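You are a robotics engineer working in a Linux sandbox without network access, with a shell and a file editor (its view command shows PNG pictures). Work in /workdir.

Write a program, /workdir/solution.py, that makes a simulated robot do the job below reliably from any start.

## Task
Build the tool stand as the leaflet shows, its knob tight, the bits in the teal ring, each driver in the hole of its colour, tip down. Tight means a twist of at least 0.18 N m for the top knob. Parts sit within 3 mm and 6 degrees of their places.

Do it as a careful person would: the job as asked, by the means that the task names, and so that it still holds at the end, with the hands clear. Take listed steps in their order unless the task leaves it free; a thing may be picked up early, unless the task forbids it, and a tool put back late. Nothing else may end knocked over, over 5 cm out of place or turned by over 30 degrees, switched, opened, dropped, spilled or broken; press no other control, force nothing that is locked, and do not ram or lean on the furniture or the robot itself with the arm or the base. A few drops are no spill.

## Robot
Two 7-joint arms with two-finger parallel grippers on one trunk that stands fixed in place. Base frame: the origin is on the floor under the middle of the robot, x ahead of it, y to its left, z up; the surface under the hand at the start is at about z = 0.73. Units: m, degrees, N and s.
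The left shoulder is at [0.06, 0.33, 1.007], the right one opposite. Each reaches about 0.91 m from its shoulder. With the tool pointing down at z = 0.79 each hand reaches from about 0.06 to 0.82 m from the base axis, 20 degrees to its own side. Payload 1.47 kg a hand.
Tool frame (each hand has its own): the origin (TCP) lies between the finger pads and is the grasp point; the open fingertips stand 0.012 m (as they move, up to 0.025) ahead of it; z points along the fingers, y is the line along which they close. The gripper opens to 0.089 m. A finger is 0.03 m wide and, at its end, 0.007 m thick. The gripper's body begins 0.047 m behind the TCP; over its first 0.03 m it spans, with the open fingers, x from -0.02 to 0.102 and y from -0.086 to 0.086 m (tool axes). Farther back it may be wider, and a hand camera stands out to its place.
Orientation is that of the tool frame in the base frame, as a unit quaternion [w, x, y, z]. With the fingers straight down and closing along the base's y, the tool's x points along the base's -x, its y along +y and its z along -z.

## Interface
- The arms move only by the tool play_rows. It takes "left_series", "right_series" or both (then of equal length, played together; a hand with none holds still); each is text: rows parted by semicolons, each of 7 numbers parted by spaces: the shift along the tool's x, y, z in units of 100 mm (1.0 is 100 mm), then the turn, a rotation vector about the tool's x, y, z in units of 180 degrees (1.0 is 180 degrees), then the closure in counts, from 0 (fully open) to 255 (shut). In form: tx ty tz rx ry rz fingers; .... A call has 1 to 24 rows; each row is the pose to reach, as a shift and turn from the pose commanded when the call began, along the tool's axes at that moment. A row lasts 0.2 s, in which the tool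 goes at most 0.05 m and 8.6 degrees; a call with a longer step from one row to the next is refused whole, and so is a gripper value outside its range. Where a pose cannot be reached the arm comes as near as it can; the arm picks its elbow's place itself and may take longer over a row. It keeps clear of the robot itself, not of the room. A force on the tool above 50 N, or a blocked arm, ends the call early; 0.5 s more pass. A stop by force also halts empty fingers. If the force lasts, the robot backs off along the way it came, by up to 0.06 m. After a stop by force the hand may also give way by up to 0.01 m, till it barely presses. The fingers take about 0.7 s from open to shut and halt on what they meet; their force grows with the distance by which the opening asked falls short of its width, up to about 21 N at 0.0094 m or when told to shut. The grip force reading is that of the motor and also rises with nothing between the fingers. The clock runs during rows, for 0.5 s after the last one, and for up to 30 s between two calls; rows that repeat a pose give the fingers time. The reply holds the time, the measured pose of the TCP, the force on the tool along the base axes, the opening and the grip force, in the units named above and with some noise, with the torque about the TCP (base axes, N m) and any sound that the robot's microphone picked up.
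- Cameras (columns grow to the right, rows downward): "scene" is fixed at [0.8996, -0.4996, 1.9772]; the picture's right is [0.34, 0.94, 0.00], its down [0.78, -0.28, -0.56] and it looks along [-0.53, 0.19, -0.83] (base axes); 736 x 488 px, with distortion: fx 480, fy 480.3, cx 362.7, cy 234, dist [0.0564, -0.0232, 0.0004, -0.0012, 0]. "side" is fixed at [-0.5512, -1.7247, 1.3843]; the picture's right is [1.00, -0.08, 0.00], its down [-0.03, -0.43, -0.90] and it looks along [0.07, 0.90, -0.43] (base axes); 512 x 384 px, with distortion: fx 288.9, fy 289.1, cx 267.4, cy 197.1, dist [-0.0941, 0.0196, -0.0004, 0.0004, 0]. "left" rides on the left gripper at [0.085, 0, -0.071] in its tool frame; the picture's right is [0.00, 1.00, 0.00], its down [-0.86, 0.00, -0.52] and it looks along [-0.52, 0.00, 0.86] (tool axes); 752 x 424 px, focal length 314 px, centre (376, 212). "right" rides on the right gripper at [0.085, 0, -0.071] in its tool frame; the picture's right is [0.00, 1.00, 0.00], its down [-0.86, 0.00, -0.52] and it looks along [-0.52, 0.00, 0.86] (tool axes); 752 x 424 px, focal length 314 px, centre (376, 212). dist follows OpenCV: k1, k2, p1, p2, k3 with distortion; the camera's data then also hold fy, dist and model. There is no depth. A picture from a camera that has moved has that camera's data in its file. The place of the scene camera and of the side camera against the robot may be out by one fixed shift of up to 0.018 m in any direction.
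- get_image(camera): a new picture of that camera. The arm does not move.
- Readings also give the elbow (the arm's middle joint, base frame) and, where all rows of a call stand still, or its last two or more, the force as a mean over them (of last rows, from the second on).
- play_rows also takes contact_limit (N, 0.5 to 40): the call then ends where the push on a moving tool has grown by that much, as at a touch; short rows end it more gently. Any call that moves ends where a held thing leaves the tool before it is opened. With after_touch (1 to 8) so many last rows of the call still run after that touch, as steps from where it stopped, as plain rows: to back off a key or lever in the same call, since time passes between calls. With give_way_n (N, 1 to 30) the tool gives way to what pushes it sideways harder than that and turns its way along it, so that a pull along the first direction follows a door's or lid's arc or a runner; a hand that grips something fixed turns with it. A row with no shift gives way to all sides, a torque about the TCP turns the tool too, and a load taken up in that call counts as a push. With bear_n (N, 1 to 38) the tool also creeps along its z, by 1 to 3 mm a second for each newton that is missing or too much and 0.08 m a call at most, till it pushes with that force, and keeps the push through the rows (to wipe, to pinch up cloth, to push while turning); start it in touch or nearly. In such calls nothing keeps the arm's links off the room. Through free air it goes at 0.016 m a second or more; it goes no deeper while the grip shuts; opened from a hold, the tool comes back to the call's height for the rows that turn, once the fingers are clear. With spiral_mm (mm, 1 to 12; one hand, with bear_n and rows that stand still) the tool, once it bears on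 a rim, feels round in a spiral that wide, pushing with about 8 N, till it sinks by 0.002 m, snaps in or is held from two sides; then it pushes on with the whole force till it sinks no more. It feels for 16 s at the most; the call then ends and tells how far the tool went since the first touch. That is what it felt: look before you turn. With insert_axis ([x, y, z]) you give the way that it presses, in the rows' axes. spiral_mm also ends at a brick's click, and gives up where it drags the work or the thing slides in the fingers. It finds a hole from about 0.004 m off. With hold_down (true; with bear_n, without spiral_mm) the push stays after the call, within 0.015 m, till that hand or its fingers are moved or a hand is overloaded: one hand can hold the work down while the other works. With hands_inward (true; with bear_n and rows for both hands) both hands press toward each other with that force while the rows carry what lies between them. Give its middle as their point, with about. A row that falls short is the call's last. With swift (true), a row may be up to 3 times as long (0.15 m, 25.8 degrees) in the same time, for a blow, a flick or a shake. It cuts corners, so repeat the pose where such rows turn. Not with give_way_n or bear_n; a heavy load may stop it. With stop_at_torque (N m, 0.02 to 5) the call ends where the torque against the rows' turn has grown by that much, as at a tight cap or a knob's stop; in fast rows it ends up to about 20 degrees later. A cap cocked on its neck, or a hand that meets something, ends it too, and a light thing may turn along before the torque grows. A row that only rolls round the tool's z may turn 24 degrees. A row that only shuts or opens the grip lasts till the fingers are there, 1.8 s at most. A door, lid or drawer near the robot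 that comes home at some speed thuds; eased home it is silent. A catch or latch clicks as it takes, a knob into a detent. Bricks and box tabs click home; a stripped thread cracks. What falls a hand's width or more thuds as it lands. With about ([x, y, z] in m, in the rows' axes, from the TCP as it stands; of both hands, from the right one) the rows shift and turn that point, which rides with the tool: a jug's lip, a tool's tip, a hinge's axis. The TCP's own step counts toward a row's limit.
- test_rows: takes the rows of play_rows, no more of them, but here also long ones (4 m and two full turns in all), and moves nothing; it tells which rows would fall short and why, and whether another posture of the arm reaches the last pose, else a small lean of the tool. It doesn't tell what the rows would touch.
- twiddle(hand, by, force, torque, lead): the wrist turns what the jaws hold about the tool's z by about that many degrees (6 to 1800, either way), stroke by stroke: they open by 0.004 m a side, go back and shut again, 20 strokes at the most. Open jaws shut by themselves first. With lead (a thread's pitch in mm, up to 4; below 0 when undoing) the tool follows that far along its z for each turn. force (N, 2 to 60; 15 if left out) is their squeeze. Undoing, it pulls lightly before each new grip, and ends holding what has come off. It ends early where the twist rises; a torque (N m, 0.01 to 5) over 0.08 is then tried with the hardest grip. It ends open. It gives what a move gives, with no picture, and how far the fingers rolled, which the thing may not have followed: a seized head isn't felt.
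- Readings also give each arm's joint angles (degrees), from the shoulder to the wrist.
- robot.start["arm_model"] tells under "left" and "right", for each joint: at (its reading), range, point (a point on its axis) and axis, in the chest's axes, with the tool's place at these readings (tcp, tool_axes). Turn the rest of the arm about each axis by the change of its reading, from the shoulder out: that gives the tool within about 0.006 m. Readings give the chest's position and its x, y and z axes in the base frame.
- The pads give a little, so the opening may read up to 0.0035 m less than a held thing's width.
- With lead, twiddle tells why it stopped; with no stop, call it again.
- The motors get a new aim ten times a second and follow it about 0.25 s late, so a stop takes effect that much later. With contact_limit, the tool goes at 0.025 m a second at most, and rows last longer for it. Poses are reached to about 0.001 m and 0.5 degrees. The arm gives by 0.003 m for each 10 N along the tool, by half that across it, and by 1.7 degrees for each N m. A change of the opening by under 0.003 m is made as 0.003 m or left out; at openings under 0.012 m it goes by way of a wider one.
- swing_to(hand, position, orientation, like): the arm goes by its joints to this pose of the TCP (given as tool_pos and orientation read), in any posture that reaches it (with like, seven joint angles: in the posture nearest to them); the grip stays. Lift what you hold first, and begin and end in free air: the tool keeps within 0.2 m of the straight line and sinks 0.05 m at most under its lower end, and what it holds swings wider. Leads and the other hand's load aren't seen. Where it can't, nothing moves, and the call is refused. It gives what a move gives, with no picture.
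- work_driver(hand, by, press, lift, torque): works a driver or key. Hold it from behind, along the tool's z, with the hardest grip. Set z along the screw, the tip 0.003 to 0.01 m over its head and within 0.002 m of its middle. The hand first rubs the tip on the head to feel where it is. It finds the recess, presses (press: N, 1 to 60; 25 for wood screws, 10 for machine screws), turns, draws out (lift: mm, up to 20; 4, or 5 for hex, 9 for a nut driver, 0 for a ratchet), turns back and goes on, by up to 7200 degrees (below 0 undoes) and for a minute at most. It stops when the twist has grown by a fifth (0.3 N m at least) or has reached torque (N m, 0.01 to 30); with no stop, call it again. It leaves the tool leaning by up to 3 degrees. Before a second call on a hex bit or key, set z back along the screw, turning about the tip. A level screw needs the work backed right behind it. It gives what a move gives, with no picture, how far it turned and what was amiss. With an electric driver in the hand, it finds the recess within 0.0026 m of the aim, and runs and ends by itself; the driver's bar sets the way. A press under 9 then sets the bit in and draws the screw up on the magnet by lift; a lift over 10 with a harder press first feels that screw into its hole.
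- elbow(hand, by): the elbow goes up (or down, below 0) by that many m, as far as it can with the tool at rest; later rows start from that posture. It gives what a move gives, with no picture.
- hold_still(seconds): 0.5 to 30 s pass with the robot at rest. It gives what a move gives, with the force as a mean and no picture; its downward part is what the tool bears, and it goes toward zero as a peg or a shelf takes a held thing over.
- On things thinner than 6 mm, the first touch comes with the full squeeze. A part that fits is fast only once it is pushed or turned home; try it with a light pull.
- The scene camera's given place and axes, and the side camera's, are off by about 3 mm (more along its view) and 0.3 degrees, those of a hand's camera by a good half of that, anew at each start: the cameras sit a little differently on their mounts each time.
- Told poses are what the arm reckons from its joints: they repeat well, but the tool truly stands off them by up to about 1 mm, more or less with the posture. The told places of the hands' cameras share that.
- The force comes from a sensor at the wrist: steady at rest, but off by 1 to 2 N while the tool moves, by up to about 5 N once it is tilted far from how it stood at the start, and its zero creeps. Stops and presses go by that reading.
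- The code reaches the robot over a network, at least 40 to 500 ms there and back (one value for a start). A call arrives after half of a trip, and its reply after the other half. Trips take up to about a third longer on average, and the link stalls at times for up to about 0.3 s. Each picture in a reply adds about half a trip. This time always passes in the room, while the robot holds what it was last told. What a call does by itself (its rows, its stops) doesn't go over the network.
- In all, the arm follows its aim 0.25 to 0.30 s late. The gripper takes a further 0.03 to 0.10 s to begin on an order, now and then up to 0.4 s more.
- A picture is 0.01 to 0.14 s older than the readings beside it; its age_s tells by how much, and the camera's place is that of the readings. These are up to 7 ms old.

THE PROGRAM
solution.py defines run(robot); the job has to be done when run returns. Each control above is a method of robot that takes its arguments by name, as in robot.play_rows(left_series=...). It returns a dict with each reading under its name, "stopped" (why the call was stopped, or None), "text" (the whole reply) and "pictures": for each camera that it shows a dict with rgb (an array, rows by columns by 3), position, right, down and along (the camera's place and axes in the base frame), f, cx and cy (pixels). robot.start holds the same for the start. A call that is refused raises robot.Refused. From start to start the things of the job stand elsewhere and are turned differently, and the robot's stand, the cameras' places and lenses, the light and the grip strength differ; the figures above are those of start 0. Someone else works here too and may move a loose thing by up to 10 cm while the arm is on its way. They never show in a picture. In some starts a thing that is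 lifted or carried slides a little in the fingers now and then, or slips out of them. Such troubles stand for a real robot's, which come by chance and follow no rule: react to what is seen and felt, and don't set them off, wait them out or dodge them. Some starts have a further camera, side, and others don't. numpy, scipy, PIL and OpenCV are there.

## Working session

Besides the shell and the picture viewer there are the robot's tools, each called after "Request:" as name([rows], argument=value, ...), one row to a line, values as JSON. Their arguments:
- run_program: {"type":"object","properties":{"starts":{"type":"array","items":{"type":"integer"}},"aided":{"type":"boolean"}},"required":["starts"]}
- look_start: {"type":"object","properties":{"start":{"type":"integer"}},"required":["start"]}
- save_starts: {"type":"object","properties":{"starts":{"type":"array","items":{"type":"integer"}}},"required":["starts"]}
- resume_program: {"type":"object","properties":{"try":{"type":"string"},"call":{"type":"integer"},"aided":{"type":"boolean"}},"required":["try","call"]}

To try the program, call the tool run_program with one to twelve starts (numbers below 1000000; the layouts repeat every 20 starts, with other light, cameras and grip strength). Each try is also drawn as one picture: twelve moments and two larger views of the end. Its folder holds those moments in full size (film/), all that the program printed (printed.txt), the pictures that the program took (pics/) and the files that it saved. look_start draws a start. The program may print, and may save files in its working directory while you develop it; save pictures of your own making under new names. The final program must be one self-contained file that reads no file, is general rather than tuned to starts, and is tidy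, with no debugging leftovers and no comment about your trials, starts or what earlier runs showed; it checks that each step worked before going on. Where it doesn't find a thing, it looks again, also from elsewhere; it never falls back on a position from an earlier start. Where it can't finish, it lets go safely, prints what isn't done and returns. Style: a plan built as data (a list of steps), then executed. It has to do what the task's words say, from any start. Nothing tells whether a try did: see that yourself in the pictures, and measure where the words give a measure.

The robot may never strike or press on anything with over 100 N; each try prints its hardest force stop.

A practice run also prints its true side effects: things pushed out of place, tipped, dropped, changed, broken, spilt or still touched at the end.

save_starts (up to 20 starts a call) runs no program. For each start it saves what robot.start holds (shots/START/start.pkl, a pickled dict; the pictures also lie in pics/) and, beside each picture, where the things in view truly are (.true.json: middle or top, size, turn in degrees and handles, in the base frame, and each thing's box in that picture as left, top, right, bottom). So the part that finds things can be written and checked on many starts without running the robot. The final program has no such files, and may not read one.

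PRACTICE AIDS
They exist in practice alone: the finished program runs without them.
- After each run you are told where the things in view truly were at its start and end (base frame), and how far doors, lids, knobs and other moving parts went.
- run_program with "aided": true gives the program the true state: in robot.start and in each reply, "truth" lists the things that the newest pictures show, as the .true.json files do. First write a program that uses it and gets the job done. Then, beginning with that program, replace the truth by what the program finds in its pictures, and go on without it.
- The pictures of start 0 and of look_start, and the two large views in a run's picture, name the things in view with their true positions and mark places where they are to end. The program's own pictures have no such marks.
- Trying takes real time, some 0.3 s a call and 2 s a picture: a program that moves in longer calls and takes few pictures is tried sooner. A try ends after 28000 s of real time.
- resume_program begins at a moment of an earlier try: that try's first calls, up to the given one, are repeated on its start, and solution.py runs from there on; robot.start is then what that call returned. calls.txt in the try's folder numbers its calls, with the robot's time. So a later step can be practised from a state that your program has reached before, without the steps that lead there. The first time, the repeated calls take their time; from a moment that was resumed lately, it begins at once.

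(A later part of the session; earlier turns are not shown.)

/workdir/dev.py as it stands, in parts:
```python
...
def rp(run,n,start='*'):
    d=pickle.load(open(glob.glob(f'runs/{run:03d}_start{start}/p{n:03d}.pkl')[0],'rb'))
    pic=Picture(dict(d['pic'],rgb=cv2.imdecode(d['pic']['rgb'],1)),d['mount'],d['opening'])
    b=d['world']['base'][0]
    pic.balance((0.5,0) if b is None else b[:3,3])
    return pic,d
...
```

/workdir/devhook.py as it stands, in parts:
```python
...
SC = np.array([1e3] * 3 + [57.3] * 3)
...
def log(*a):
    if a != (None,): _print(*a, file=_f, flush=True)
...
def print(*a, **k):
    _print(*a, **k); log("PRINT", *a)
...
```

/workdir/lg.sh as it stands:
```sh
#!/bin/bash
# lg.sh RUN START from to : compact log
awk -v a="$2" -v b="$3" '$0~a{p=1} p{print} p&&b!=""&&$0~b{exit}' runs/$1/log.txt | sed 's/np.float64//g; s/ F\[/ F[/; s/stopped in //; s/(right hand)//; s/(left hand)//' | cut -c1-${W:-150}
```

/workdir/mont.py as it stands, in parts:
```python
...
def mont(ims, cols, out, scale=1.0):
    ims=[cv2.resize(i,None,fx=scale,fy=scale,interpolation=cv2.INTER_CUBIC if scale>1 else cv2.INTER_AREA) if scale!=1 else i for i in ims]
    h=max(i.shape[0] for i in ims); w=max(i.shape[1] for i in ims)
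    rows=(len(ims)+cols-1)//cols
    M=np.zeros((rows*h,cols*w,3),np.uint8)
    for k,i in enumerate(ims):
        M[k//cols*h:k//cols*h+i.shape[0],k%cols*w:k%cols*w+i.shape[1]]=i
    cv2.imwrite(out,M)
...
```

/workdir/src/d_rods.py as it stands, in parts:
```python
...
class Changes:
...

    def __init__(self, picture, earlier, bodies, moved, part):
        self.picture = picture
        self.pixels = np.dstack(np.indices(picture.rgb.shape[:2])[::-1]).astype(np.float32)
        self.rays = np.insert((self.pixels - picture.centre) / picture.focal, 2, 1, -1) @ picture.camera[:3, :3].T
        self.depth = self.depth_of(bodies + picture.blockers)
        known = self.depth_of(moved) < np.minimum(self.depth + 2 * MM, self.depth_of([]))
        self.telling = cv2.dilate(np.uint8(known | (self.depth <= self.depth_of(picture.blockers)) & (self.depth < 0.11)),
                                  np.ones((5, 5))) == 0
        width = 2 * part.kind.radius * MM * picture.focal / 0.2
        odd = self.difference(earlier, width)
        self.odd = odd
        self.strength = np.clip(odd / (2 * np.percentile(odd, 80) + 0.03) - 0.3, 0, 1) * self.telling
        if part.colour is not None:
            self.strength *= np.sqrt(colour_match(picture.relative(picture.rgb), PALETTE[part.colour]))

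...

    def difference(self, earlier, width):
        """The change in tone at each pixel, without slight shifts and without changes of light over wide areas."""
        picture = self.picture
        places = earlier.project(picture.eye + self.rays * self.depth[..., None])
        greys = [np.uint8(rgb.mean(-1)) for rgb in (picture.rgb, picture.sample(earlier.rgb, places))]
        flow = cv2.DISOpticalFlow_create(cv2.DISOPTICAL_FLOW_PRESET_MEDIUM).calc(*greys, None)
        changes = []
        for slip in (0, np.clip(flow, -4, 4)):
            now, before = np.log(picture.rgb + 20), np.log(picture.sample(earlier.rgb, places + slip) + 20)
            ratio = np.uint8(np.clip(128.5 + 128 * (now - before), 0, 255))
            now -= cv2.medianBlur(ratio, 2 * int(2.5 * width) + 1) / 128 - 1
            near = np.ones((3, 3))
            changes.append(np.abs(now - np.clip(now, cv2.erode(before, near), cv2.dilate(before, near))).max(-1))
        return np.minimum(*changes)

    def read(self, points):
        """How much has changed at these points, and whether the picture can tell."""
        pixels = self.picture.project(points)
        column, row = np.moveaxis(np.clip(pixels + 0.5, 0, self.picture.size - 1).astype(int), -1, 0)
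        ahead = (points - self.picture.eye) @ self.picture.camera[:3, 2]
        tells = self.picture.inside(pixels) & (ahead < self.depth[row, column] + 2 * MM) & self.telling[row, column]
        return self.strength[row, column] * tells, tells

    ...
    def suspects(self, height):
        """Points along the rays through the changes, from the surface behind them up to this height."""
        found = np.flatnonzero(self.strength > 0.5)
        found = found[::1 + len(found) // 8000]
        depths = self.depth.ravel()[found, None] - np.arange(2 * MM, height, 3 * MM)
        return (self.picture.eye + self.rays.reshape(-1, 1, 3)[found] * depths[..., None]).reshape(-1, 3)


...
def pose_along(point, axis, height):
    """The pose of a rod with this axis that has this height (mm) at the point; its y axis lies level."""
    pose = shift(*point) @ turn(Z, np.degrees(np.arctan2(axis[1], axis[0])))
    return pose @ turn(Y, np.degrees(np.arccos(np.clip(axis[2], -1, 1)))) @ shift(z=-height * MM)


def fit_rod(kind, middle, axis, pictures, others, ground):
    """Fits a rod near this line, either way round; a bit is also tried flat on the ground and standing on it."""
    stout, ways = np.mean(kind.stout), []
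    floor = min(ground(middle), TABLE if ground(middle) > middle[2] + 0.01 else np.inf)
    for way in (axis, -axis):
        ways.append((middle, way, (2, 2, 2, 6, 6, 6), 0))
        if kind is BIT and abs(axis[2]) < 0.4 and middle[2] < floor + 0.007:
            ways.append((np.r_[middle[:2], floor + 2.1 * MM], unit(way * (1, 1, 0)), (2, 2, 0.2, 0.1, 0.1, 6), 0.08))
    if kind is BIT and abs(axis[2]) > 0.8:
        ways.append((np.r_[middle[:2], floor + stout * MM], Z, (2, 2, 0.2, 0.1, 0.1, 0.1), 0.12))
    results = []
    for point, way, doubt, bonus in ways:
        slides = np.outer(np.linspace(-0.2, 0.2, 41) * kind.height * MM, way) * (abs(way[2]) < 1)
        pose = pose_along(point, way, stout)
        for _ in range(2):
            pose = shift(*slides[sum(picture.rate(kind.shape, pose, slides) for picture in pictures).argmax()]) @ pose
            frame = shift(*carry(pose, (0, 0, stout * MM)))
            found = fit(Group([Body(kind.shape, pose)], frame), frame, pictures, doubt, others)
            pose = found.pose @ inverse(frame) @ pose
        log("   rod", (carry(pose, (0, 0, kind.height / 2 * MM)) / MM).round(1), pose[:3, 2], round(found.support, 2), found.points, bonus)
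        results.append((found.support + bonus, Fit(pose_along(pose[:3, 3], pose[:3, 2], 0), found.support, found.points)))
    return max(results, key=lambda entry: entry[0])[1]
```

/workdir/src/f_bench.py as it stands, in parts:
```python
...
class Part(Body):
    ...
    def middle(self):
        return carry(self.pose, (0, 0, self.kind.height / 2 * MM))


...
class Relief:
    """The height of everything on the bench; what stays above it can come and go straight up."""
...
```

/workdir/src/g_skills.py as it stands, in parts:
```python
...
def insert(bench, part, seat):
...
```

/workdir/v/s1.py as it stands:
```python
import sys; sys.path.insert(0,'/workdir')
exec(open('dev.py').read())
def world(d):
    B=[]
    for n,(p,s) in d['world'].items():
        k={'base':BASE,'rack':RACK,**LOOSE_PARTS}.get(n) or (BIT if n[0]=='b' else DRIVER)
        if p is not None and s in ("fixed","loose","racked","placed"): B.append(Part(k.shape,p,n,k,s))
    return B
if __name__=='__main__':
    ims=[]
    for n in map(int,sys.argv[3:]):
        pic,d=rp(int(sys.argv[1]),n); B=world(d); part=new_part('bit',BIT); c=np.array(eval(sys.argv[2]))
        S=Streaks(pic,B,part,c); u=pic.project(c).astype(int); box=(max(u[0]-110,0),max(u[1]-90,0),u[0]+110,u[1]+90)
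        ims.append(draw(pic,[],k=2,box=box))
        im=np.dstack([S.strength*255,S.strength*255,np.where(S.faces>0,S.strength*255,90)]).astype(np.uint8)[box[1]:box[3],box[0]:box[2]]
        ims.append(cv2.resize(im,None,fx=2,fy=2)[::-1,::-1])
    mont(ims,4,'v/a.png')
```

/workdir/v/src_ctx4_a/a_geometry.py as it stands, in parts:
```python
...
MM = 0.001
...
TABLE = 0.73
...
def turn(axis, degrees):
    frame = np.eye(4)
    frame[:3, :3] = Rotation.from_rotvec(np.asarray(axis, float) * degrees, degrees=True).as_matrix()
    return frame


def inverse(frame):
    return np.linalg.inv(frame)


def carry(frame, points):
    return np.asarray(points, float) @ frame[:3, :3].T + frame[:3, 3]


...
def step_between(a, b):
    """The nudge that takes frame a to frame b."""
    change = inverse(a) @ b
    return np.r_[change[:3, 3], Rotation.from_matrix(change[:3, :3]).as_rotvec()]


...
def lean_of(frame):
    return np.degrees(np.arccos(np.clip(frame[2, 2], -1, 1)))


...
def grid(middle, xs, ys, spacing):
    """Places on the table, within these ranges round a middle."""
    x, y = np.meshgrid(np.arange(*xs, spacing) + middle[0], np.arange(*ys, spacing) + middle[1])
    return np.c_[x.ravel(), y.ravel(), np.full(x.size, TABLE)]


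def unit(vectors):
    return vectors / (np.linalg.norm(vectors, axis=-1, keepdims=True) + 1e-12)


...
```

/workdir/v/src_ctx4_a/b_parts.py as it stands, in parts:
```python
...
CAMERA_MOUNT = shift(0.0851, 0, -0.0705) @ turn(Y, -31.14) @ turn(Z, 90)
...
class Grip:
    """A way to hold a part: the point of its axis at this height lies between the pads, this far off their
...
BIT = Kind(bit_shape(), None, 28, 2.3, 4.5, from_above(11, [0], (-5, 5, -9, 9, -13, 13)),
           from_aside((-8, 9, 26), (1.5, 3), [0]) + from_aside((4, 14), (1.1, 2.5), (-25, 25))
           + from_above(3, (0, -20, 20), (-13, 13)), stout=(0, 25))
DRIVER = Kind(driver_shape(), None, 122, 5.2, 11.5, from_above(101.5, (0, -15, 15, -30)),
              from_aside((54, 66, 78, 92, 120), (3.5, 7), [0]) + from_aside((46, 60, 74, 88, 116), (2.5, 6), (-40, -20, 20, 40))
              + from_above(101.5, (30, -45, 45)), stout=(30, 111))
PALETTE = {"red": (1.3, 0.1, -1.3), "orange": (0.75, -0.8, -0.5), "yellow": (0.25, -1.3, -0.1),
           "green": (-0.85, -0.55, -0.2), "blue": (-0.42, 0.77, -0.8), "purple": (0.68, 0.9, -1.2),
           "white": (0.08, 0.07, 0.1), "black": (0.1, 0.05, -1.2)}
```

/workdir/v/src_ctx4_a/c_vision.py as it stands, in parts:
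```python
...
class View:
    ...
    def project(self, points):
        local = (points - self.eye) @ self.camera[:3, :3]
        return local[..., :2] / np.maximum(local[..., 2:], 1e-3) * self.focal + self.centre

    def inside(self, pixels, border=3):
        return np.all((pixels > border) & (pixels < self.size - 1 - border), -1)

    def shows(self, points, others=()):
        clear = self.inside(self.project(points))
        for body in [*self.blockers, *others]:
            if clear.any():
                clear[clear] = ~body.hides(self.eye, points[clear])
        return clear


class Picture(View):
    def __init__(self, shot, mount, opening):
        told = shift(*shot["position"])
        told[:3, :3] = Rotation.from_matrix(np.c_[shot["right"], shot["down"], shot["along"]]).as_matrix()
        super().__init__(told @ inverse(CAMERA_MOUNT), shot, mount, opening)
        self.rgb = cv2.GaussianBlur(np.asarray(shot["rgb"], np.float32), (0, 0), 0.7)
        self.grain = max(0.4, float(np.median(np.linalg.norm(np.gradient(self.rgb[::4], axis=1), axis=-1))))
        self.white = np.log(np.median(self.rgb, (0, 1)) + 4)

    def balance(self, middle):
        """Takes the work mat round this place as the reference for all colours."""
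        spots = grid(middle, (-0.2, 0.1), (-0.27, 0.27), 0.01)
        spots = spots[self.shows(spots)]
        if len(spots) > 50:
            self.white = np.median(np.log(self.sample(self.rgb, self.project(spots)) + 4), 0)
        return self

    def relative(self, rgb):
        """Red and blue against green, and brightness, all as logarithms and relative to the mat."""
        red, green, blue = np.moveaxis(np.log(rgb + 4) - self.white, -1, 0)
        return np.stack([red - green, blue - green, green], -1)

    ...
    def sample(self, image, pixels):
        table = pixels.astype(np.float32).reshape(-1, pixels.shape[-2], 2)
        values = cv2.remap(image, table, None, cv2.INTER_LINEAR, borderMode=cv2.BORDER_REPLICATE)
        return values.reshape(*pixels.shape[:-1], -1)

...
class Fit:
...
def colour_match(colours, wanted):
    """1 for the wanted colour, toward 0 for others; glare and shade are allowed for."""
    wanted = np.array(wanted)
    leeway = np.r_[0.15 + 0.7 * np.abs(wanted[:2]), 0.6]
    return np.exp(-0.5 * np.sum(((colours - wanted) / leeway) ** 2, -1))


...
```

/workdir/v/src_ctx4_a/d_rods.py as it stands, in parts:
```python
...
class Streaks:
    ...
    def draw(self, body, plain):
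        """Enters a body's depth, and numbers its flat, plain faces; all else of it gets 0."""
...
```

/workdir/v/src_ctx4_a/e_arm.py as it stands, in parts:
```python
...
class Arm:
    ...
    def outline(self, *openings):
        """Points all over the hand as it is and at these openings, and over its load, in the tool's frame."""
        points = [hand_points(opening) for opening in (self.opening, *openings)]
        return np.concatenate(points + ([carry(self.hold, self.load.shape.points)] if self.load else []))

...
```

View /workdir/v/a.png

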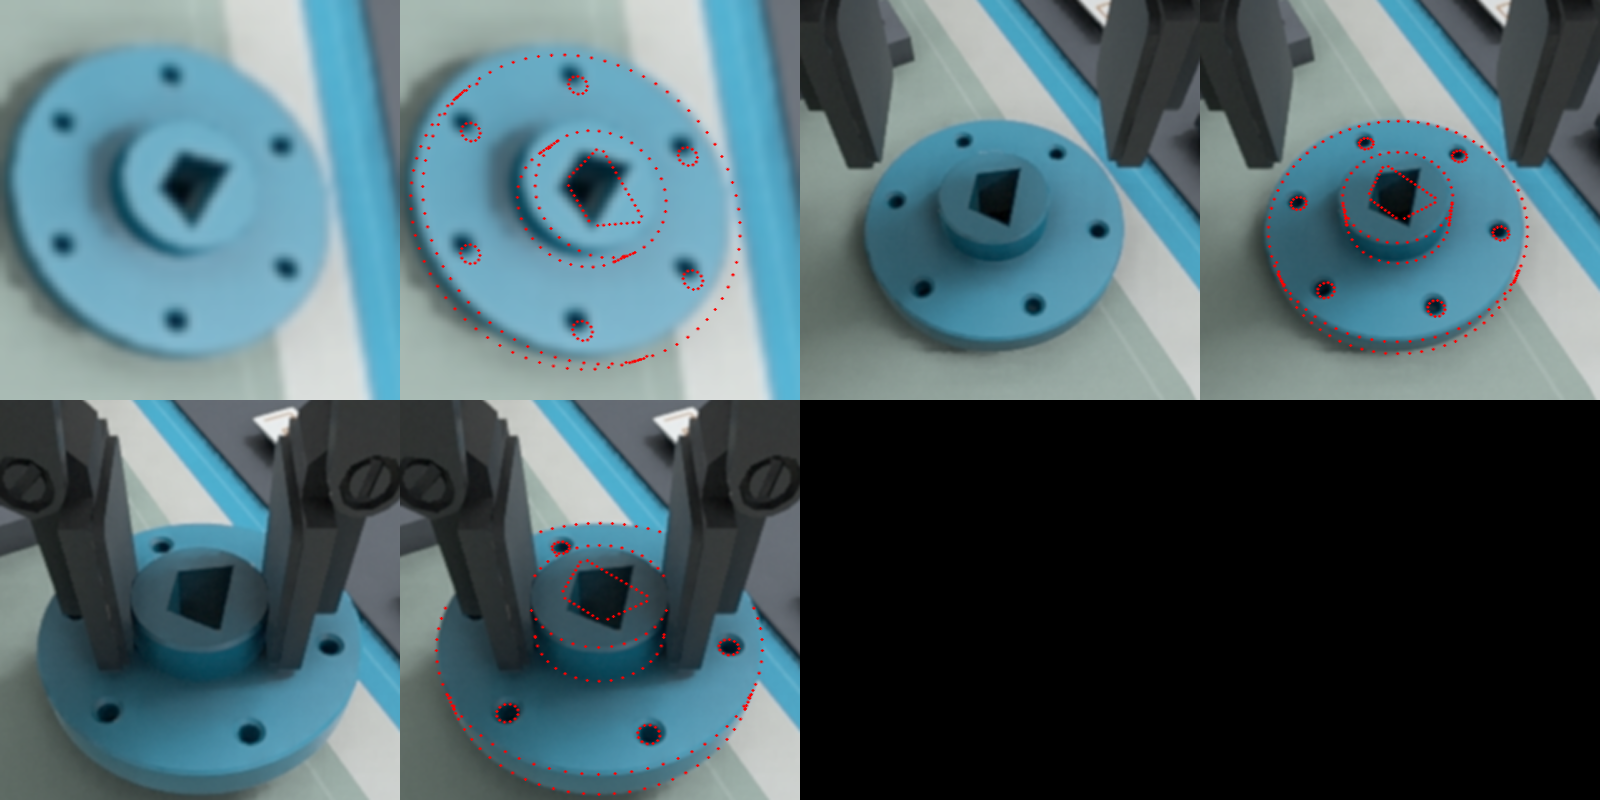

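```bash
cd /workdir && cat > fl.sh <<'E'
#!/bin/bash
# finder log
awk '/ pic /{ if (match($0,/TRUE \[.*/)) t=substr($0,RSTART); next } /^CHANGES/{print substr($0,1,18), t; t=""; next} /^CLOSER/{print substr($0,1,35); next} /^(==|DROP|suspect|   rod|PRINT|option|meeting|gripped|draw|lower|push|real)/{print}' runs/$1/log.txt | sed 's/np.float64//g; s/Grip(//; s/, cost=.*//' | awk -v a="$2" -v b="$3" '$0~a{p=1} p{print} p&&b!=""&&$0~b{exit}' | cut -c1-${W:-170}
E
chmod +x fl.sh; ./fl.sh 016_start5 "put bit 6" | grep -v "^lower\|^option.*True"
```

```text
== put bit 6 in the teal ring
gripped 0.0044 [0.1 0.1 0. ]
DROP bit 6 [ -82.93 -182.15   39.52]
PRINT put bit 6 in the teal ring: dropped on purpose
CHANGES bit 6 {6:  TRUE [0.443, -0.285, 0.732] tilt 90
suspect 4.56 [ 444. -289.  731.] [-0.85 -0.5   0.16]
CLOSER bit 6 [217, 222, 225] [0.443
   rod [ 443.6 -288.3  731.2] [-0.86 -0.48  0.18] 0.47 161 0
   rod [ 443.9 -287.6  732.1] [-0.83 -0.56  0.  ] 0.5 162 0.08
   rod [ 445.6 -287.3  731.2] [ 0.81  0.57 -0.16] 0.49 166 0
   rod [ 444.4 -286.9  731.8] [0.81 0.59 0.  ] 0.46 166 0.08
option 31.9 False right 0 height=4, tilt=-65, offset=(-14.4), depth=1.1
gripped 0.0041 [0.1 0.  0. ]
draw out 0.0 0
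meeting 9.9 [0.   0.54 0.84] 0 height=(11.0), tilt=0, offset=9, depth=0
gripped 0.0044 [-0.5  0.3 -0.3]
CHANGES bit 6 {6:  TRUE [0.375, 0.169, 0.744] tilt 0
suspect 1.24 [376. 165. 745.] [-0.05 -0.1   0.99]
CLOSER bit 6 [285, 290, 294] [0.376
   rod [376.  164.7 749.9] [-0.01  0.05  1.  ] 0.52 157 0
   rod [375.9 164.9 742.7] [ 0. -0. -1.] 0.55 150 0
   rod [375.8 165.4 744. ] [-0. -0.  1.] 0.36 157 0.12
PRINT put bit 6 in the teal ring: there is no room to grip the bit 6
CHANGES bit 6 {6:  TRUE [0.375, 0.169, 0.744] tilt 0
suspect 1.05 [376. 162. 743.] [-0.08  0.24  0.97]
CLOSER bit 6 [324, 327, 332] [0.376
   rod [375.8 164.7 750.6] [-0.11  0.11  0.99] 0.39 125 0
   rod [376.7 162.8 744.6] [ 0.11 -0.25 -0.96] 0.28 153 0
   rod [375. 164. 744.] [-0.  0.  1.] 0.36 157 0.12
gripped 0.0041 [ 0.2 -0.1 -0.1]
== put bit 5 in the teal ring
gripped 0.0041 [0.5 0.  0.3]
== put bit 4 in the teal ring
gripped 0.0041 [ 0.4 -0.3  0.1]
DROP bit 4 [-130.78 -253.59   55.36]
PRINT put bit 4 in the teal ring: dropped on purpose
CHANGES bit 4 {6:  TRUE [0.424, -0.334, 0.732] tilt 90
suspect 4.45 [ 426. -336.  731.] [-0.81 -0.58  0.01]
CLOSER bit 4 [404, 407, 410] [0.425
   rod [ 422.2 -338.7  730. ] [-0.84 -0.53 -0.11] 0.46 157 0
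   rod [ 424.7 -336.9  731.9] [-0.81 -0.58  0.  ] 0.34 159 0.08
   rod [ 422.3 -338.5  729.9] [0.79 0.6  0.09] 0.41 145 0
   rod [ 426.5 -335.2  732.2] [ 0.75  0.66 -0.  ] 0.34 158 0.08
PRINT put bit 4 in the teal ring: there is no room to grip the bit 4
CHANGES bit 4 {6:  TRUE [0.424, -0.334, 0.732] tilt 90
suspect 4.17 [ 427. -335.  731.] [0.75 0.66 0.02]
CLOSER bit 4 [442, 445, 448] [0.426
   rod [ 422.5 -338.4  729.6] [0.81 0.58 0.03] 0.51 150 0
   rod [ 424.9 -336.1  732.2] [ 0.75  0.66 -0.  ] 0.31 158 0.08
   rod [ 423.5 -335.7  730.7] [-0.79 -0.61 -0.05] 0.55 159 0
   rod [ 424.  -335.7  731.9] [-0.79 -0.62  0.  ] 0.48 159 0.08
option 32.3 False right 0 height=4, tilt=-65, offset=(-14.4), depth=1.1
gripped 0.0027 [ 0.  -0.1  0.2]
draw out 0.0 0
meeting 10.2 [0.   0.54 0.84] 0 height=(11.0), tilt=0, offset=9, depth=0
gripped 0.0041 [-0.2  0.1  0. ]
CHANGES bit 4 {6:  TRUE [0.389, 0.17, 0.732] tilt 90
suspect 1.6 [ 374. -359.  747.] [-0.11  0.02  0.99]
CLOSER bit 4 [508, 511, 514] [0.373
   rod [ 372.7 -357.5  746.7] [-0.05  0.08  1.  ] 0.62 147 0
   rod [ 373.  -358.2  744. ] [ 0.01  0.07 -1.  ] 0.47 147 0
   rod [ 373.5 -358.8  744. ] [0. 0. 1.] 0.57 149 0.12
PRINT put bit 4 in the teal ring: there is no room to grip the bit 4
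== put bit 3 in the teal ring
gripped 0.0041 [-0.1  0.1 -0.1]
== put bit 2 in the teal ring
gripped 0.0041 [-0.2 -0.1 -0.2]
DROP bit 2 [ -48.89 -250.52   39.92]
PRINT put bit 2 in the teal ring: dropped on purpose
CHANGES bit 2 {6:  TRUE [0.389, 0.17, 0.732] tilt 90 TRUE [0.493, -0.338, 0.756] tilt 0
suspect 3.57 [ 422. -328.  732.] [-0.1  -0.99  0.  ]
CLOSER bit 2 [574, 577, 580] [0.422
   rod [ 420.5 -329.5  731.6] [-0.2  -0.98  0.07] 0.52 152 0
   rod [ 420.6 -331.7  732. ] [-0.12 -0.99  0.  ] 0.43 143 0.08
   rod [ 422.1 -322.   731.2] [ 0.23  0.97 -0.03] 0.57 146 0
   rod [ 422.2 -321.9  731.8] [0.24 0.97 0.  ] 0.47 144 0.08
PRINT put bit 2 in the teal ring: there is no room to grip the bit 2
CHANGES bit 2 {6:  TRUE [0.389, 0.17, 0.732] tilt 90 TRUE [0.493, -0.338, 0.756] tilt 0
suspect 3.55 [ 423. -327.  732.] [-0.08 -0.99 -0.09]
CLOSER bit 2 [611, 614, 621] [0.422
   rod [ 420.8 -327.5  732.1] [-0.17 -0.98  0.05] 0.56 131 0
   rod [ 420.8 -327.6  732.1] [-0.17 -0.99  0.  ] 0.54 134 0.08
   rod [ 422. -322.  733.] [0.19 0.98 0.  ] 0.52 123 0
   rod [ 422.  -321.9  732.2] [ 0.2   0.98 -0.  ] 0.52 125 0.08
option 27.1 False right 0 height=-8, tilt=-90, offset=(0.0), depth=1.5
gripped 0.0 [ 0.  -0.3 -0.4]
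PRINT put bit 2 in the teal ring: the fingers missed the bit 2
== put bit 1 in the teal ring
gripped 0.0041 [ 0.1 -0.3 -0.3]
DROP bit 1 [ -88.48 -269.39   39.94]
PRINT put bit 1 in the teal ring: dropped on purpose
CHANGES bit 1 {6:  TRUE [0.389, 0.17, 0.732] tilt 90 TRUE [0.493, -0.338, 0.756] tilt 0
suspect 4.35 [ 461. -361.  744.] [-0.12  0.07  0.99]
CLOSER bit 1 [672, 675, 678] [0.460
   rod [ 458.7 -361.1  745.9] [-0.06  0.12  0.99] 0.75 159 0
   rod [ 458.9 -360.2  745.6] [ 0.08 -0.07 -0.99] 0.57 150 0
   rod [ 458.2 -360.3  744. ] [-0. -0.  1.] 0.74 160 0.12
gripped 0.0041 [ 0.2 -0.1 -0.5]
== read the colours of the drivers
== note how the bench looks before the drivers
== put the matching driver in hole 2
gripped 0.0116 [ 0.  -0.1 -0.3]
DROP driver 6 [  72.37 -193.76  134.34]
PRINT put the matching driver in hole 2: dropped on purpose
CHANGES driver 6 { TRUE [0.614, -0.313, 0.795] tilt 2
suspect 0.2 [392. 672. 730.] [ 1.   -0.08 -0.02]
PRINT put the matching driver in hole 2: the driver 6 is nowhere to be seen
CHANGES driver 6 { TRUE [0.614, -0.313, 0.795] tilt 2
suspect 0.28 [-3635. -2497.   738.] [ 0.82 -0.55  0.15]
CLOSER driver 6 [] [-3.635, -2.4973
real 1265 cpu 310
```

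```bash
cd /workdir && cat > v/s4.py <<'E'
import sys; sys.path.insert(0,'/workdir'); sys.path.insert(0,'/workdir/v')
from s1 import *
ims=[]
for c,ax,ns in [((.375,.169,.744),Z,(285,290,294,324)),((.443,-.285,.732),(-.83,-.56,0),(217,222,225)),((.424,-.334,.732),(-.79,-.62,0),(404,))]:
  for n in ns:
    pic,d=rp(16,n); P=pose_along(np.array(c),np.array(ax),14)
    u=pic.project(np.array(c)).astype(int); r=55
    print(n,d['side'],((pic.eye-c)/MM).round(),step_between(CAMERA_MOUNT,d['mount'])*SC)
    box=(max(u[0]-r,0),max(u[1]-r,0),u[0]+r,u[1]+r)
    ims+=[draw(pic,[(BIT.shape,P)],k=3.5,box=box)]
mont(ims,4,'v/a.png')
E
python3 v/s4.py; W=200 ./lg.sh 016_start5 "gripped 0.0044 .-0.5" "CHANGES" | head -24
```

```text
285 right [-11.  16. 128.] [-1.32 -0.55  0.91  0.    0.    0.  ]
290 left [-77. -71.  75.] [-1.41  0.58  3.25 -0.    0.    0.  ]
294 left [ 14. -64. 111.] [-1.41  0.58  3.25 -0.    0.    0.  ]
324 right [-100.   27.   72.] [-1.32 -0.55  0.91  0.    0.    0.  ]
217 right [-99.  31.  73.] [-1.32 -0.55  0.91  0.    0.    0.  ]
222 right [ 12.  16. 126.] [-1.32 -0.55  0.91  0.    0.    0.  ]
225 right [ 34. -59. 111.] [-1.32 -0.55  0.91  0.    0.    0.  ]
404 right [54. 90. 72.] [-1.32 -0.55  0.91  0.    0.    0.  ]
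gripped 0.0044 [-0.5  0.3 -0.3]
   #245 t583 play2 r [0.3688, -0.029, 0.9658] o0.0128 F[0.1, 0.0, 0.1] J[0, -21, 32, 142, 53, 52, 88] 
   #246 t584 play4 r [0.3687, -0.0373, 0.9789] o0.0128 F[0.3, 0.1, 0.1] J[-1, -23, 30, 141, 52, 54, 89] 
   #247 t586 play3 r [0.3687, -0.0803, 1.0463] o0.0128 F[0.1, 0.1, -0.4] J[-3, -30, 22, 136, 46, 69, 90] 
   #248 pic left TRUE-held(tool) [ 1.1 -0.3  0.2] tilt 32 mine 33 dyaw 78
   #249 t592 play24 r [0.3099, -0.3636, 1.0412] o0.0128 F[0.2, 0.3, -0.4] J[18, -48, -14, 142, -16, 86, -80] 
   #250 t594 play6 r [0.2991, -0.421, 1.0397] o0.0128 F[0.2, 0.2, -0.2] J[26, -54, -30, 140, -23, 90, -117] 
   #251 t596 swin1 r [0.3003, -0.4197, 1.0399] o0.0128 F[0.3, 0.1, -0.1] J[-10, -45, -7, 142, -5, 83, -139] 
   #253 t601 play15 l [0.3835, 0.1698, 0.7817] o0.0041 F[-0.8, 0.7, -0.1] J[6, 2, 20, 151, -2, 28, -152] 
   #254 t604 play10 l [0.3846, 0.1693, 0.766] o0.0041 F[-0.9, 0.5, 0.8] J[6, 5, 19, 151, -5, 24, -150] row 10 : CONTACT
   #255 t605 play2 l [0.3847, 0.1692, 0.766] o0.0128 F[-0.6, 0.4, -0.1] J[6, 5, 19, 151, -5, 24, -150] 
   #256 t607 play5 l [0.3846, 0.1687, 0.8113] o0.0128 F[-0.3, 0.1, -0.5] J[7, -4, 20, 151, 2, 33, -155] 
   #257 t611 play14 l [0.3018, 0.4223, 1.0396] o0.0128 F[-0.4, 0.3, -0.1] J[-18, -44, -2, 141, -1, 83, -144] 
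   #259 t615 play13 r [0.4858, -0.1929, 0.9005] o0.0887 F[0.2, 0.1, -0.1] J[14, -5, 5, 137, -5, 38, -158] 
   #260 pic right  TRUE [0.375, 0.169, 0.744] tilt 0
   #262 t618 play6 r [0.4217, -0.158, 0.8704] o0.0887 F[0.0, 0.6, -0.5] J[-4, -16, 37, 155, -51, 24, -82] 
   #263 pic right  TRUE [0.375, 0.169, 0.744] tilt 0
   #265 t623 play12 r [0.5178, -0.0507, 0.8803] o0.0887 F[0.3, 0.6, -0.5] J[11, 30, 40, 102, -53, 78, -47] 
   #266 pic right  TRUE [0.375, 0.169, 0.744] tilt 0
   #268 t626 play11 r [0.5397, -0.0921, 0.8904] o0.0887 F[0.3, 0.2, -0.2] J[-4, 28, 39, 97, -23, 71, -17] 
   #269 pic right  TRUE [0.375, 0.169, 0.744] tilt 0
   #271 t630 play8 r [0.5706, -0.1752, 0.9354] o0.0887 F[0.3, 0.2, -0.5] J[-8, 24, 31, 92, -12, 77, 6] 
   #272 pic right  TRUE [0.375, 0.169, 0.744] tilt 0
   #274 t634 play9 r [0.5795, -0.3123, 0.9342] o0.0887 F[0.2, 0.1, -0.1] J[-18, 20, 21, 97, -3, 74, 24] 
```

View /workdir/v/a.png

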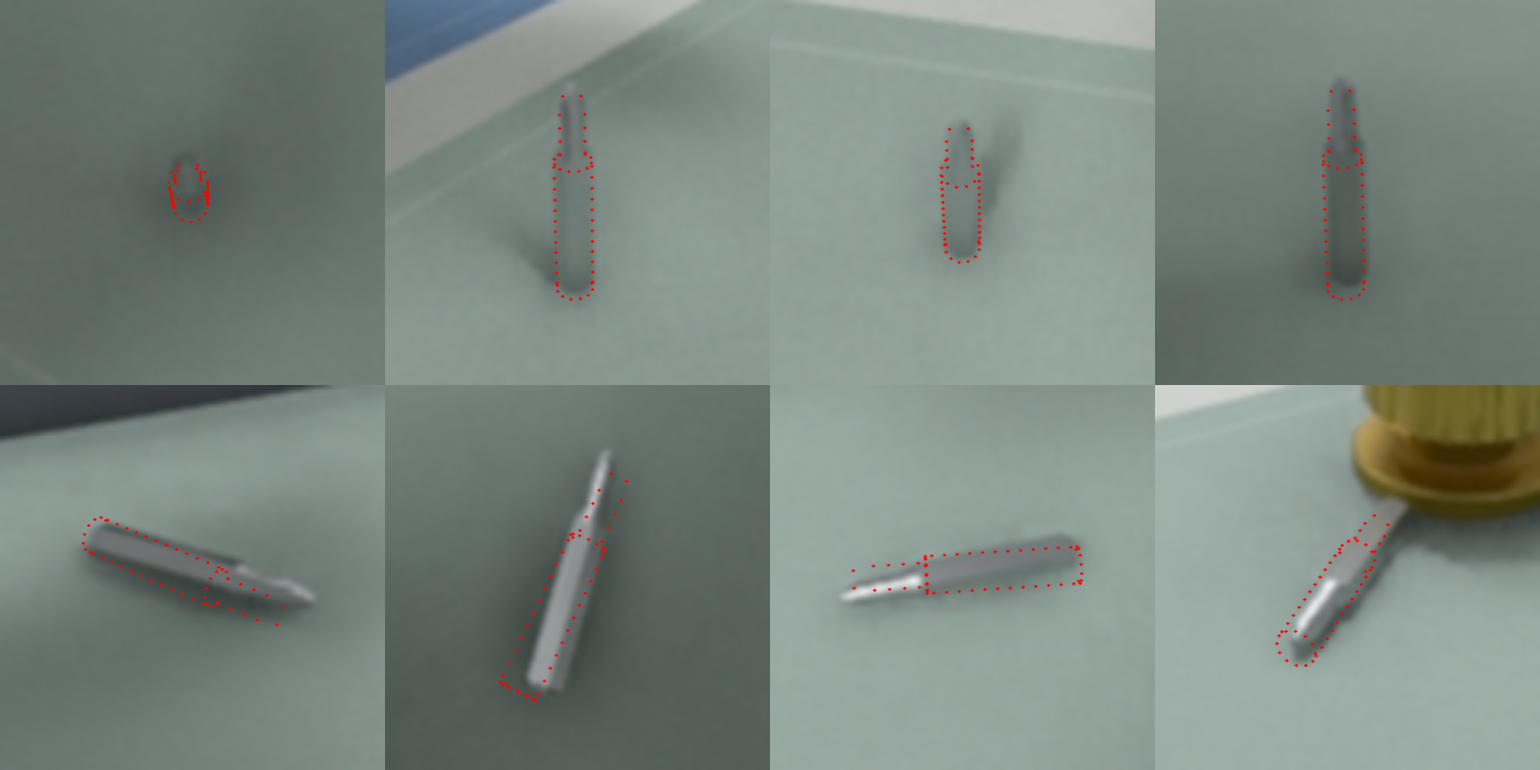

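```bash
cd /workdir && python3 - <<'E'
s=open('src/c_vision.py').read()
s=s.replace('''        return clear


class Picture(View):''','''        return clear

    @cached_property
    def rays(self):
        pixels = np.dstack(np.indices(self.size[::-1])[::-1])
        return np.insert((pixels - self.centre) / self.focal, 2, 1, -1) @ self.camera[:3, :3].T

    def depth_of(self, bodies):
        """How far ahead each pixel meets one of these bodies, or else the table."""
        depth = (TABLE - self.eye[2]) / np.minimum(self.rays[..., 2], -0.02)
        for body in bodies:
            local = inverse(body.pose)
            for (normals, offsets), corners in zip(body.shape.solids, body.shape.corners):
                pixels = np.clip(self.project(carry(body.pose, corners)), 0, self.size).astype(int)
                box = tuple(slice(low, high + 1) for low, high in zip(pixels.min(0)[::-1], pixels.max(0)[::-1]))
                rate = self.rays[box] @ (normals @ local[:3, :3]).T
                crossing = (offsets - normals @ carry(local, self.eye)) / np.where(rate == 0, 1e-12, rate)
                enters = np.where(rate < 0, crossing, 0).max(-1)
                hit = (0 < enters) & (enters < np.where(rate >= 0, crossing, np.inf).min(-1)) & (enters < depth[box])
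                depth[box][hit] = enters[hit]
        return depth


class Picture(View):''')
open('src/c_vision.py','w').write(s)
s=open('src/d_rods.py').read()
a=s.index('    def __init__(self, picture, earlier'); b=s.index('    def difference(')
s=s[:a]+'''    def __init__(self, picture, earlier, bodies, moved, part):
        self.picture, self.depth = picture, picture.depth_of(bodies)
        behind = np.minimum(self.depth + 2 * MM, picture.depth_of([]))
        self.telling = cv2.dilate(np.uint8(picture.depth_of(moved + picture.blockers) < behind), np.ones((5, 5))) == 0
        odd = self.difference(earlier, 2 * part.kind.radius * MM * picture.focal / 0.2)
        self.strength = np.clip(odd / (2 * np.percentile(odd, 80) + 0.03) - 0.3, 0, 1) * self.telling
        if part.colour is not None:
            self.strength *= np.sqrt(colour_match(picture.relative(picture.rgb), PALETTE[part.colour]))

'''+s[b:]
s=s.replace("picture.eye + self.rays *","picture.eye + picture.rays *").replace("self.rays.reshape","self.picture.rays.reshape")
s=s[:s.index('def fit_rod(')]+'''class Outlines:
    """Tells how well a rod's outline shows in a picture. Edges are summed along the rod, since steel is faint."""

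    def __init__(self, picture, kind, others):
        self.picture, self.kind = picture, kind
        self.layers = np.dstack([np.log(picture.rgb + 20), cv2.erode(np.float32(picture.depth_of(others + picture.blockers)), np.ones((5, 5)))])

    def scores(self, axis, middles):
        """The merits of rods with this axis at these middles; the picture may be out by about a millimetre."""
        picture, centre = self.picture, middles.mean(0)
        across = np.cross(axis, unit(centre - picture.eye))
        weight, across = np.linalg.norm(across), unit(across)
        sights = middles - picture.eye
        normal = np.cross(axis, across)
        places = (picture.eye + sights * ((centre - picture.eye) @ normal / (sights @ normal))[:, None] - centre)
        pitch = np.array([self.kind.height / 40 * MM, 0.8 * np.linalg.norm(centre - picture.eye) / picture.focal])
        places = places @ np.c_[axis, across] / pitch
        reach = np.minimum(np.abs(places).max(0) + (28, 8 + self.kind.radius * 2 * MM / pitch[1]), 90).astype(int)
        lengths, widths = (np.arange(-count, count + 1) * step for count, step in zip(reach, pitch))
        points = centre + lengths[:, None, None] * axis + widths[:, None] * across
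        pixels = picture.project(points)
        patch = picture.sample(self.layers, pixels)
        clear = picture.inside(pixels) & ((points - picture.eye) @ picture.camera[:3, 2] < patch[..., 3] + 0.008)
        merit = self.match(patch[..., :3], np.float32(clear), pitch)
        for sigma in np.array([1.0, 0.8]) * MM / pitch:
            steps = np.arange(-int(2.5 * sigma) - 1, int(2.5 * sigma) + 2)
            merit = np.max([np.roll(merit, step, 0) - SLACK * (step / sigma) ** 2 for step in steps], 0).T
        return weight * picture.sample(merit, (places + reach)[None, :, ::-1]).ravel()

    def match(self, tones, clear, pitch):
        """For each place of a patch that runs along the rod: edges where its outline is, and none just outside."""
        def edges(slopes, size, blur):
            summed = cv2.blur(slopes, size)
            height = np.linalg.norm(summed, axis=-1) - 0.8 * np.linalg.norm(cv2.GaussianBlur(summed, blur, 0), axis=-1)
            return np.clip(height, 0, None) / (np.abs(height) + FAINT) - 0.15 * cv2.blur(clear, size)

        def at(layer, height, side):
            offset = np.array([side, height - self.kind.height / 2]) * MM / pitch[::-1]
            return cv2.warpAffine(layer, np.c_[np.eye(2), -offset], layer.shape[::-1])

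        along, across = np.gradient(tones, axis=(0, 1)) * clear[..., None]
        sides, merit, total = edges(across, (1, 9), (15, 1)), 0, 0
        rim = 3.5 * pitch[1] / MM
        for height in np.array([-0.15, 0.1, 0.25, 0.4, 0.53, 0.75, 0.88, 1.15]) * self.kind.height:
            radii = [radius / MM for _, _, radius, bottom, top in self.kind.shape.rods if bottom <= height * MM <= top]
            for side in (-1, 1):
                if radii:
                    merit += at(sides, height, side * radii[0]) - OUT * at(sides, height, side * max(radii[0] + rim, self.kind.radius))
                    total += 1
                else:
                    merit -= OUT * at(sides, height, side * self.kind.radius * (1 if height < 0 else 0.5))
        ends = edges(along, (int(self.kind.radius * MM / pitch[1]) | 1, 1), (1, 9))
        return (merit + END * (at(ends, 0, 0) + at(ends, self.kind.height, 0))) / total

SLACK, FAINT, OUT, END = 0.02, 0.004, 0.5, 1.0


def axes_round(axis, spread, step):
    """Directions within this many degrees of an axis."""
    frame, steps = pose_along(np.zeros(3), axis, 0), np.arange(-spread, spread + 0.1, step)
    return [(frame @ turn(X, a) @ turn(Y, b))[:3, 2] for a in steps for b in steps if np.hypot(a, b) <= spread]


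def best_rod(outlines, axes, middles):
    """The merit and pose of the best rod among these axes and middles."""
    merits = np.array([sum(outline.scores(axis, middles) for outline in outlines) for axis in axes]) / len(outlines)
    k, m = np.unravel_index(merits.argmax(), merits.shape)
    return merits[k, m], pose_along(middles[m], axes[k], outlines[0].kind.height / 2)


def fit_rod(kind, middle, axis, pictures, others, ground):
    """The merit and pose of a rod near this line: leaning any way, but rather flat on the ground or standing on it."""
    outlines, results = [Outlines(picture, kind, others) for picture in pictures], []
    steps = np.arange(-7, 7.1, 0.7) * MM
    cube = np.stack(np.meshgrid(steps, steps, steps), -1).reshape(-1, 3)
    for way in (axis, -axis):
        centre = middle + (kind.height / 2 - np.mean(kind.stout)) * MM * way
        results.append((0, "free", *best_rod(outlines, axes_round(way, 20 if kind is BIT else 6, 5 if kind is BIT else 1.5), centre + cube)))
        floor = min(ground(middle), TABLE if ground(middle) > middle[2] + 0.01 else np.inf)
        if kind is BIT and abs(axis[2]) < 0.5 and middle[2] < floor + 0.008:
            flat = grid(centre, (-0.007, 0.007), (-0.007, 0.007), 0.4 * MM) + (floor - TABLE + 2.1 * MM) * Z
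            results.append((0.05, "flat", *best_rod(outlines, [carry(turn(Z, degrees), unit(way * (1, 1, 0))) for degrees in range(-24, 25, 3)], flat)))
    if kind is BIT:
        spots = grid(middle, (-0.02, 0.02), (-0.02, 0.02), 0.4 * MM) + (floor - TABLE + 14 * MM) * Z
        results.append((0.08, "up", *best_rod(outlines, [Z], spots)))
    for bonus, word, merit, pose in results:
        log("   rod", word, (carry(pose, (0, 0, kind.height / 2 * MM)) / MM).round(1), pose[:3, 2], round(merit, 2))
    _, _, merit, pose = max(results, key=lambda result: result[0] + result[2])
    return Fit(pose, merit)
'''
open('src/d_rods.py','w').write(s)
E
cat > v/f2.py <<'E'
import sys,re,time,os; sys.path.insert(0,'/workdir'); sys.path.insert(0,'/workdir/v')
from s1 import *
def cases(runs):
    for run in runs:
        f=glob.glob(f'runs/{run:03d}_start*/log.txt')[0]
        for l in open(f):
            m=re.match(r'CLOSER (\w+ \d) (\[.*?\]) (\[.*?\]) (\[.*?\])',l)
            if m and eval(m[2]): yield run,m[1],eval(m[2]),np.array(eval(m[3])),np.array(eval(m[4]))
OLD=[(15,'bit',[132,135,138],np.array([.488,.081,.852]),np.array([0.05,0,1.])),(15,'bit',[132,135,138],np.array([.490,.090,.841]),np.array([0.16,.97,.18])),(15,'bit',[273,276,280],np.array([.498,.059,.817]),np.array([-.97,-.19,.14]))]
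if __name__=='__main__':
    ims=[]
    C=list(cases(map(int,sys.argv[1].split(','))))+OLD*('old' in sys.argv)
    if len(sys.argv)>2 and ':' in sys.argv[2]: C=eval('C[%s]'%sys.argv[2])
    for run,name,ns,mid,ax in C:
        P=[rp(run,n) for n in ns]; B=world(P[0][1]); kind=BIT if name[0]=='b' else DRIVER
        T=[t for p,d in P for t in d['truth'] if ('spare' if kind is BIT else 'driver') in t['name']]
        t=min(T,key=lambda t:np.linalg.norm(t['centre']-mid)) if T else None
        print(run,name,ns,(mid/MM).round(),ax,'TRUE',t and (t['centre'],t['tilt']))
        t0=time.time(); f=fit_rod(kind,mid,unit(ax),[p for p,d in P],B,Relief(B,None,1).under)
        c=carry(f.pose,(0,0,kind.height/2*MM)); print('  =>',t and ((c-t['centre'])/MM).round(1),round(lean_of(f.pose)),round(f.support,2),round(time.time()-t0,1),'s')
        for p,d in (P*3)[:3]:
            u=p.project(c).astype(int); r=50 if kind is BIT else 150
            ims.append(draw(p,[(kind.shape,f.pose)],k=130/r,box=(max(u[0]-r,0),max(u[1]-r,0),max(u[0]+r,9),max(u[1]+r,9))))
    mont(ims,6,'v/a.png')
E
python3 v/f2.py 16 old
```

```text
16 bit 6 [217, 222, 225] [ 444. -289.  731.] [-0.85 -0.49  0.15] TRUE ([0.443, -0.285, 0.732], 90)
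   rod free [ 443.7 -284.   730.1] [-0.71 -0.7  -0.02] 0.73
   rod flat [ 442.1 -284.6  732.1] [-0.74 -0.67  0.  ] 0.7
   rod free [ 443.5 -284.7  729. ] [0.77 0.64 0.02] 0.68
   rod flat [ 443.5 -286.   732.1] [0.67 0.74 0.  ] 0.64
   rod up [ 439.6 -292.1  744. ] [0. 0. 1.] 0.2
  => [-0.9  0.4  0.1] 90 0.7 8.3 s
16 bit 6 [285, 290, 294] [376. 165. 745.] [-0.05 -0.1   0.99] TRUE ([0.375, 0.169, 0.744], 0)
   rod free [375.2 167.9 746. ] [-0.01 -0.02  1.  ] 0.4
   rod free [375.4 170.2 743. ] [-0.11 -0.21 -0.97] 0.37
   rod up [375.6 168.8 744. ] [0. 0. 1.] 0.38
  => [ 0.6 -0.2  0. ] 0 0.38 8.4 s
16 bit 6 [324, 327, 332] [376. 162. 743.] [-0.08  0.24  0.97] TRUE ([0.375, 0.169, 0.744], 0)
   rod free [375.2 169.  743.8] [ 0.   -0.01  1.  ] 0.49
   rod free [375.4 168.2 742.2] [-0.16 -0.04 -0.99] 0.41
   rod up [375.2 168.8 744. ] [0. 0. 1.] 0.5
  => [ 0.2 -0.2  0. ] 0 0.5 7.9 s
16 bit 4 [404, 407, 410] [ 426. -336.  731.] [-0.81 -0.58  0.01] TRUE ([0.424, -0.334, 0.732], 90)
   rod free [ 425.7 -331.8  731. ] [-0.9  -0.43  0.1 ] 0.55
   rod flat [ 424.1 -331.6  732.1] [-0.89 -0.45  0.  ] 0.54
   rod free [ 423.2 -334.2  733.8] [ 0.81  0.58 -0.1 ] 0.58
   rod flat [ 423.7 -333.4  732.1] [0.81 0.59 0.  ] 0.56
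   rod up [ 414.3 -344.1  744. ] [0. 0. 1.] 0.31
  => [-0.3  0.6  0.1] 90 0.56 8.6 s
16 bit 4 [442, 445, 448] [ 427. -335.  731.] [0.75 0.66 0.03] TRUE ([0.424, -0.334, 0.732], 90)
   rod free [ 422.3 -334.3  733.3] [ 0.8   0.58 -0.15] 0.53
   rod flat [ 422.5 -334.2  732.1] [0.82 0.58 0.  ] 0.52
   rod free [ 418.7 -339.1  729.8] [-0.8  -0.58  0.15] 0.55
   rod flat [ 422.7 -333.8  732.1] [-0.87 -0.49  0.  ] 0.52
   rod up [ 410.8 -337.8  744. ] [0. 0. 1.] 0.31
  => [-1.3  0.2  0.1] 90 0.52 8.7 s
16 bit 4 [508, 511, 514] [ 374. -359.  747.] [-0.11  0.02  0.99] TRUE ([0.372, -0.358, 0.744], 0)
   rod free [ 372.7 -357.2  744.7] [-0.03  0.01  1.  ] 0.42
   rod free [ 372.4 -355.1  738.9] [-0.01  0.26 -0.96] 0.39
   rod up [ 372.4 -357.   744. ] [0. 0. 1.] 0.39
  => [0.4 1.  0. ] 0 0.39 7.8 s
16 bit 2 [574, 577, 580] [ 422. -328.  732.] [-0.1  -0.99  0.  ] TRUE ([0.419, -0.334, 0.744], 0)
   rod free [ 420.1 -330.5  730.9] [-0.27 -0.96  0.09] 0.6
   rod flat [ 419.6 -331.3  732.1] [-0.31 -0.95  0.  ] 0.55
   rod free [ 421.9 -322.6  730.9] [ 0.27  0.96 -0.09] 0.59
   rod flat [ 422.  -323.1  732.1] [0.26 0.97 0.  ] 0.56
   rod up [ 418.8 -333.6  744. ] [0. 0. 1.] 0.43
  => [  3.   10.9 -11.9] 90 0.56 7.9 s
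16 bit 2 [611, 614, 621] [ 423. -327.  732.] [-0.08 -0.99 -0.09] TRUE ([0.419, -0.334, 0.744], 0)
   rod free [ 421.1 -328.3  735.6] [-0.17 -0.98  0.09] 0.45
   rod flat [ 421.5 -324.5  732.1] [-0.14 -0.99  0.  ] 0.43
   rod free [ 421.3 -323.9  730.2] [ 0.25  0.95 -0.18] 0.5
   rod flat [ 422.1 -321.9  732.1] [0.24 0.97 0.  ] 0.48
   rod up [ 419.4 -332.8  744. ] [0. 0. 1.] 0.27
  => [  3.1  12.1 -11.9] 90 0.48 8.1 s
16 bit 1 [672, 675, 678] [ 461. -361.  744.] [-0.12  0.07  0.99] TRUE ([0.493, -0.338, 0.756], 0)
   rod free [ 458.5 -360.7  743.9] [ 0.03 -0.02  1.  ] 0.44
   rod free [ 458.2 -359.5  738.1] [-0.06  0.13 -0.99] 0.36
   rod up [ 458.8 -361.2  744. ] [0. 0. 1.] 0.43
  => [-34.2 -23.2 -12. ] 0 0.43 8.5 s
15 bit [132, 135, 138] [488.  81. 852.] [0.05 0.   1.  ] TRUE ([0.487, 0.08, 0.853], 0)
   rod free [487.4  80.3 854.2] [0.22 0.25 0.94] 0.47
   rod free [486.5  79.6 850.5] [-0.05 -0.   -1.  ] 0.45
   rod up [488.   80.6 851.8] [0. 0. 1.] 0.4
  => [ 1.   0.6 -1.2] 0 0.4 7.7 s
15 bit [132, 135, 138] [490.  90. 841.] [0.16 0.97 0.18] TRUE ([0.487, 0.08, 0.853], 0)
   rod free [492.3  91.5 840.6] [0.4  0.85 0.34] 0.49
   rod flat [489.6  85.7 839.9] [0.46 0.89 0.  ] 0.44
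   rod free [489.1  85.  840. ] [-0.24 -0.93 -0.26] 0.52
   rod flat [488.8  84.7 839.9] [-0.32 -0.95  0.  ] 0.54
   rod up [488.   81.2 851.8] [0. 0. 1.] 0.35
  => [  1.8   4.7 -13.1] 90 0.54 7.3 s
15 bit [273, 276, 280] [498.  59. 817.] [-0.97 -0.19  0.14] TRUE ([0.496, 0.062, 0.814], 90)
   rod free [495.1  62.9 814.4] [-1.    0.06 -0.04] 0.6
   rod flat [495.5  62.9 814. ] [-0.99  0.12  0.  ] 0.59
   rod free [496.   63.5 814. ] [ 0.99 -0.07 -0.14] 0.62
   rod flat [496.1  63.5 814. ] [ 0.99 -0.12  0.  ] 0.68
   rod up [498.   67.4 825.9] [0. 0. 1.] 0.22
  => [0.1 1.5 0. ] 90 0.68 9.3 s
```

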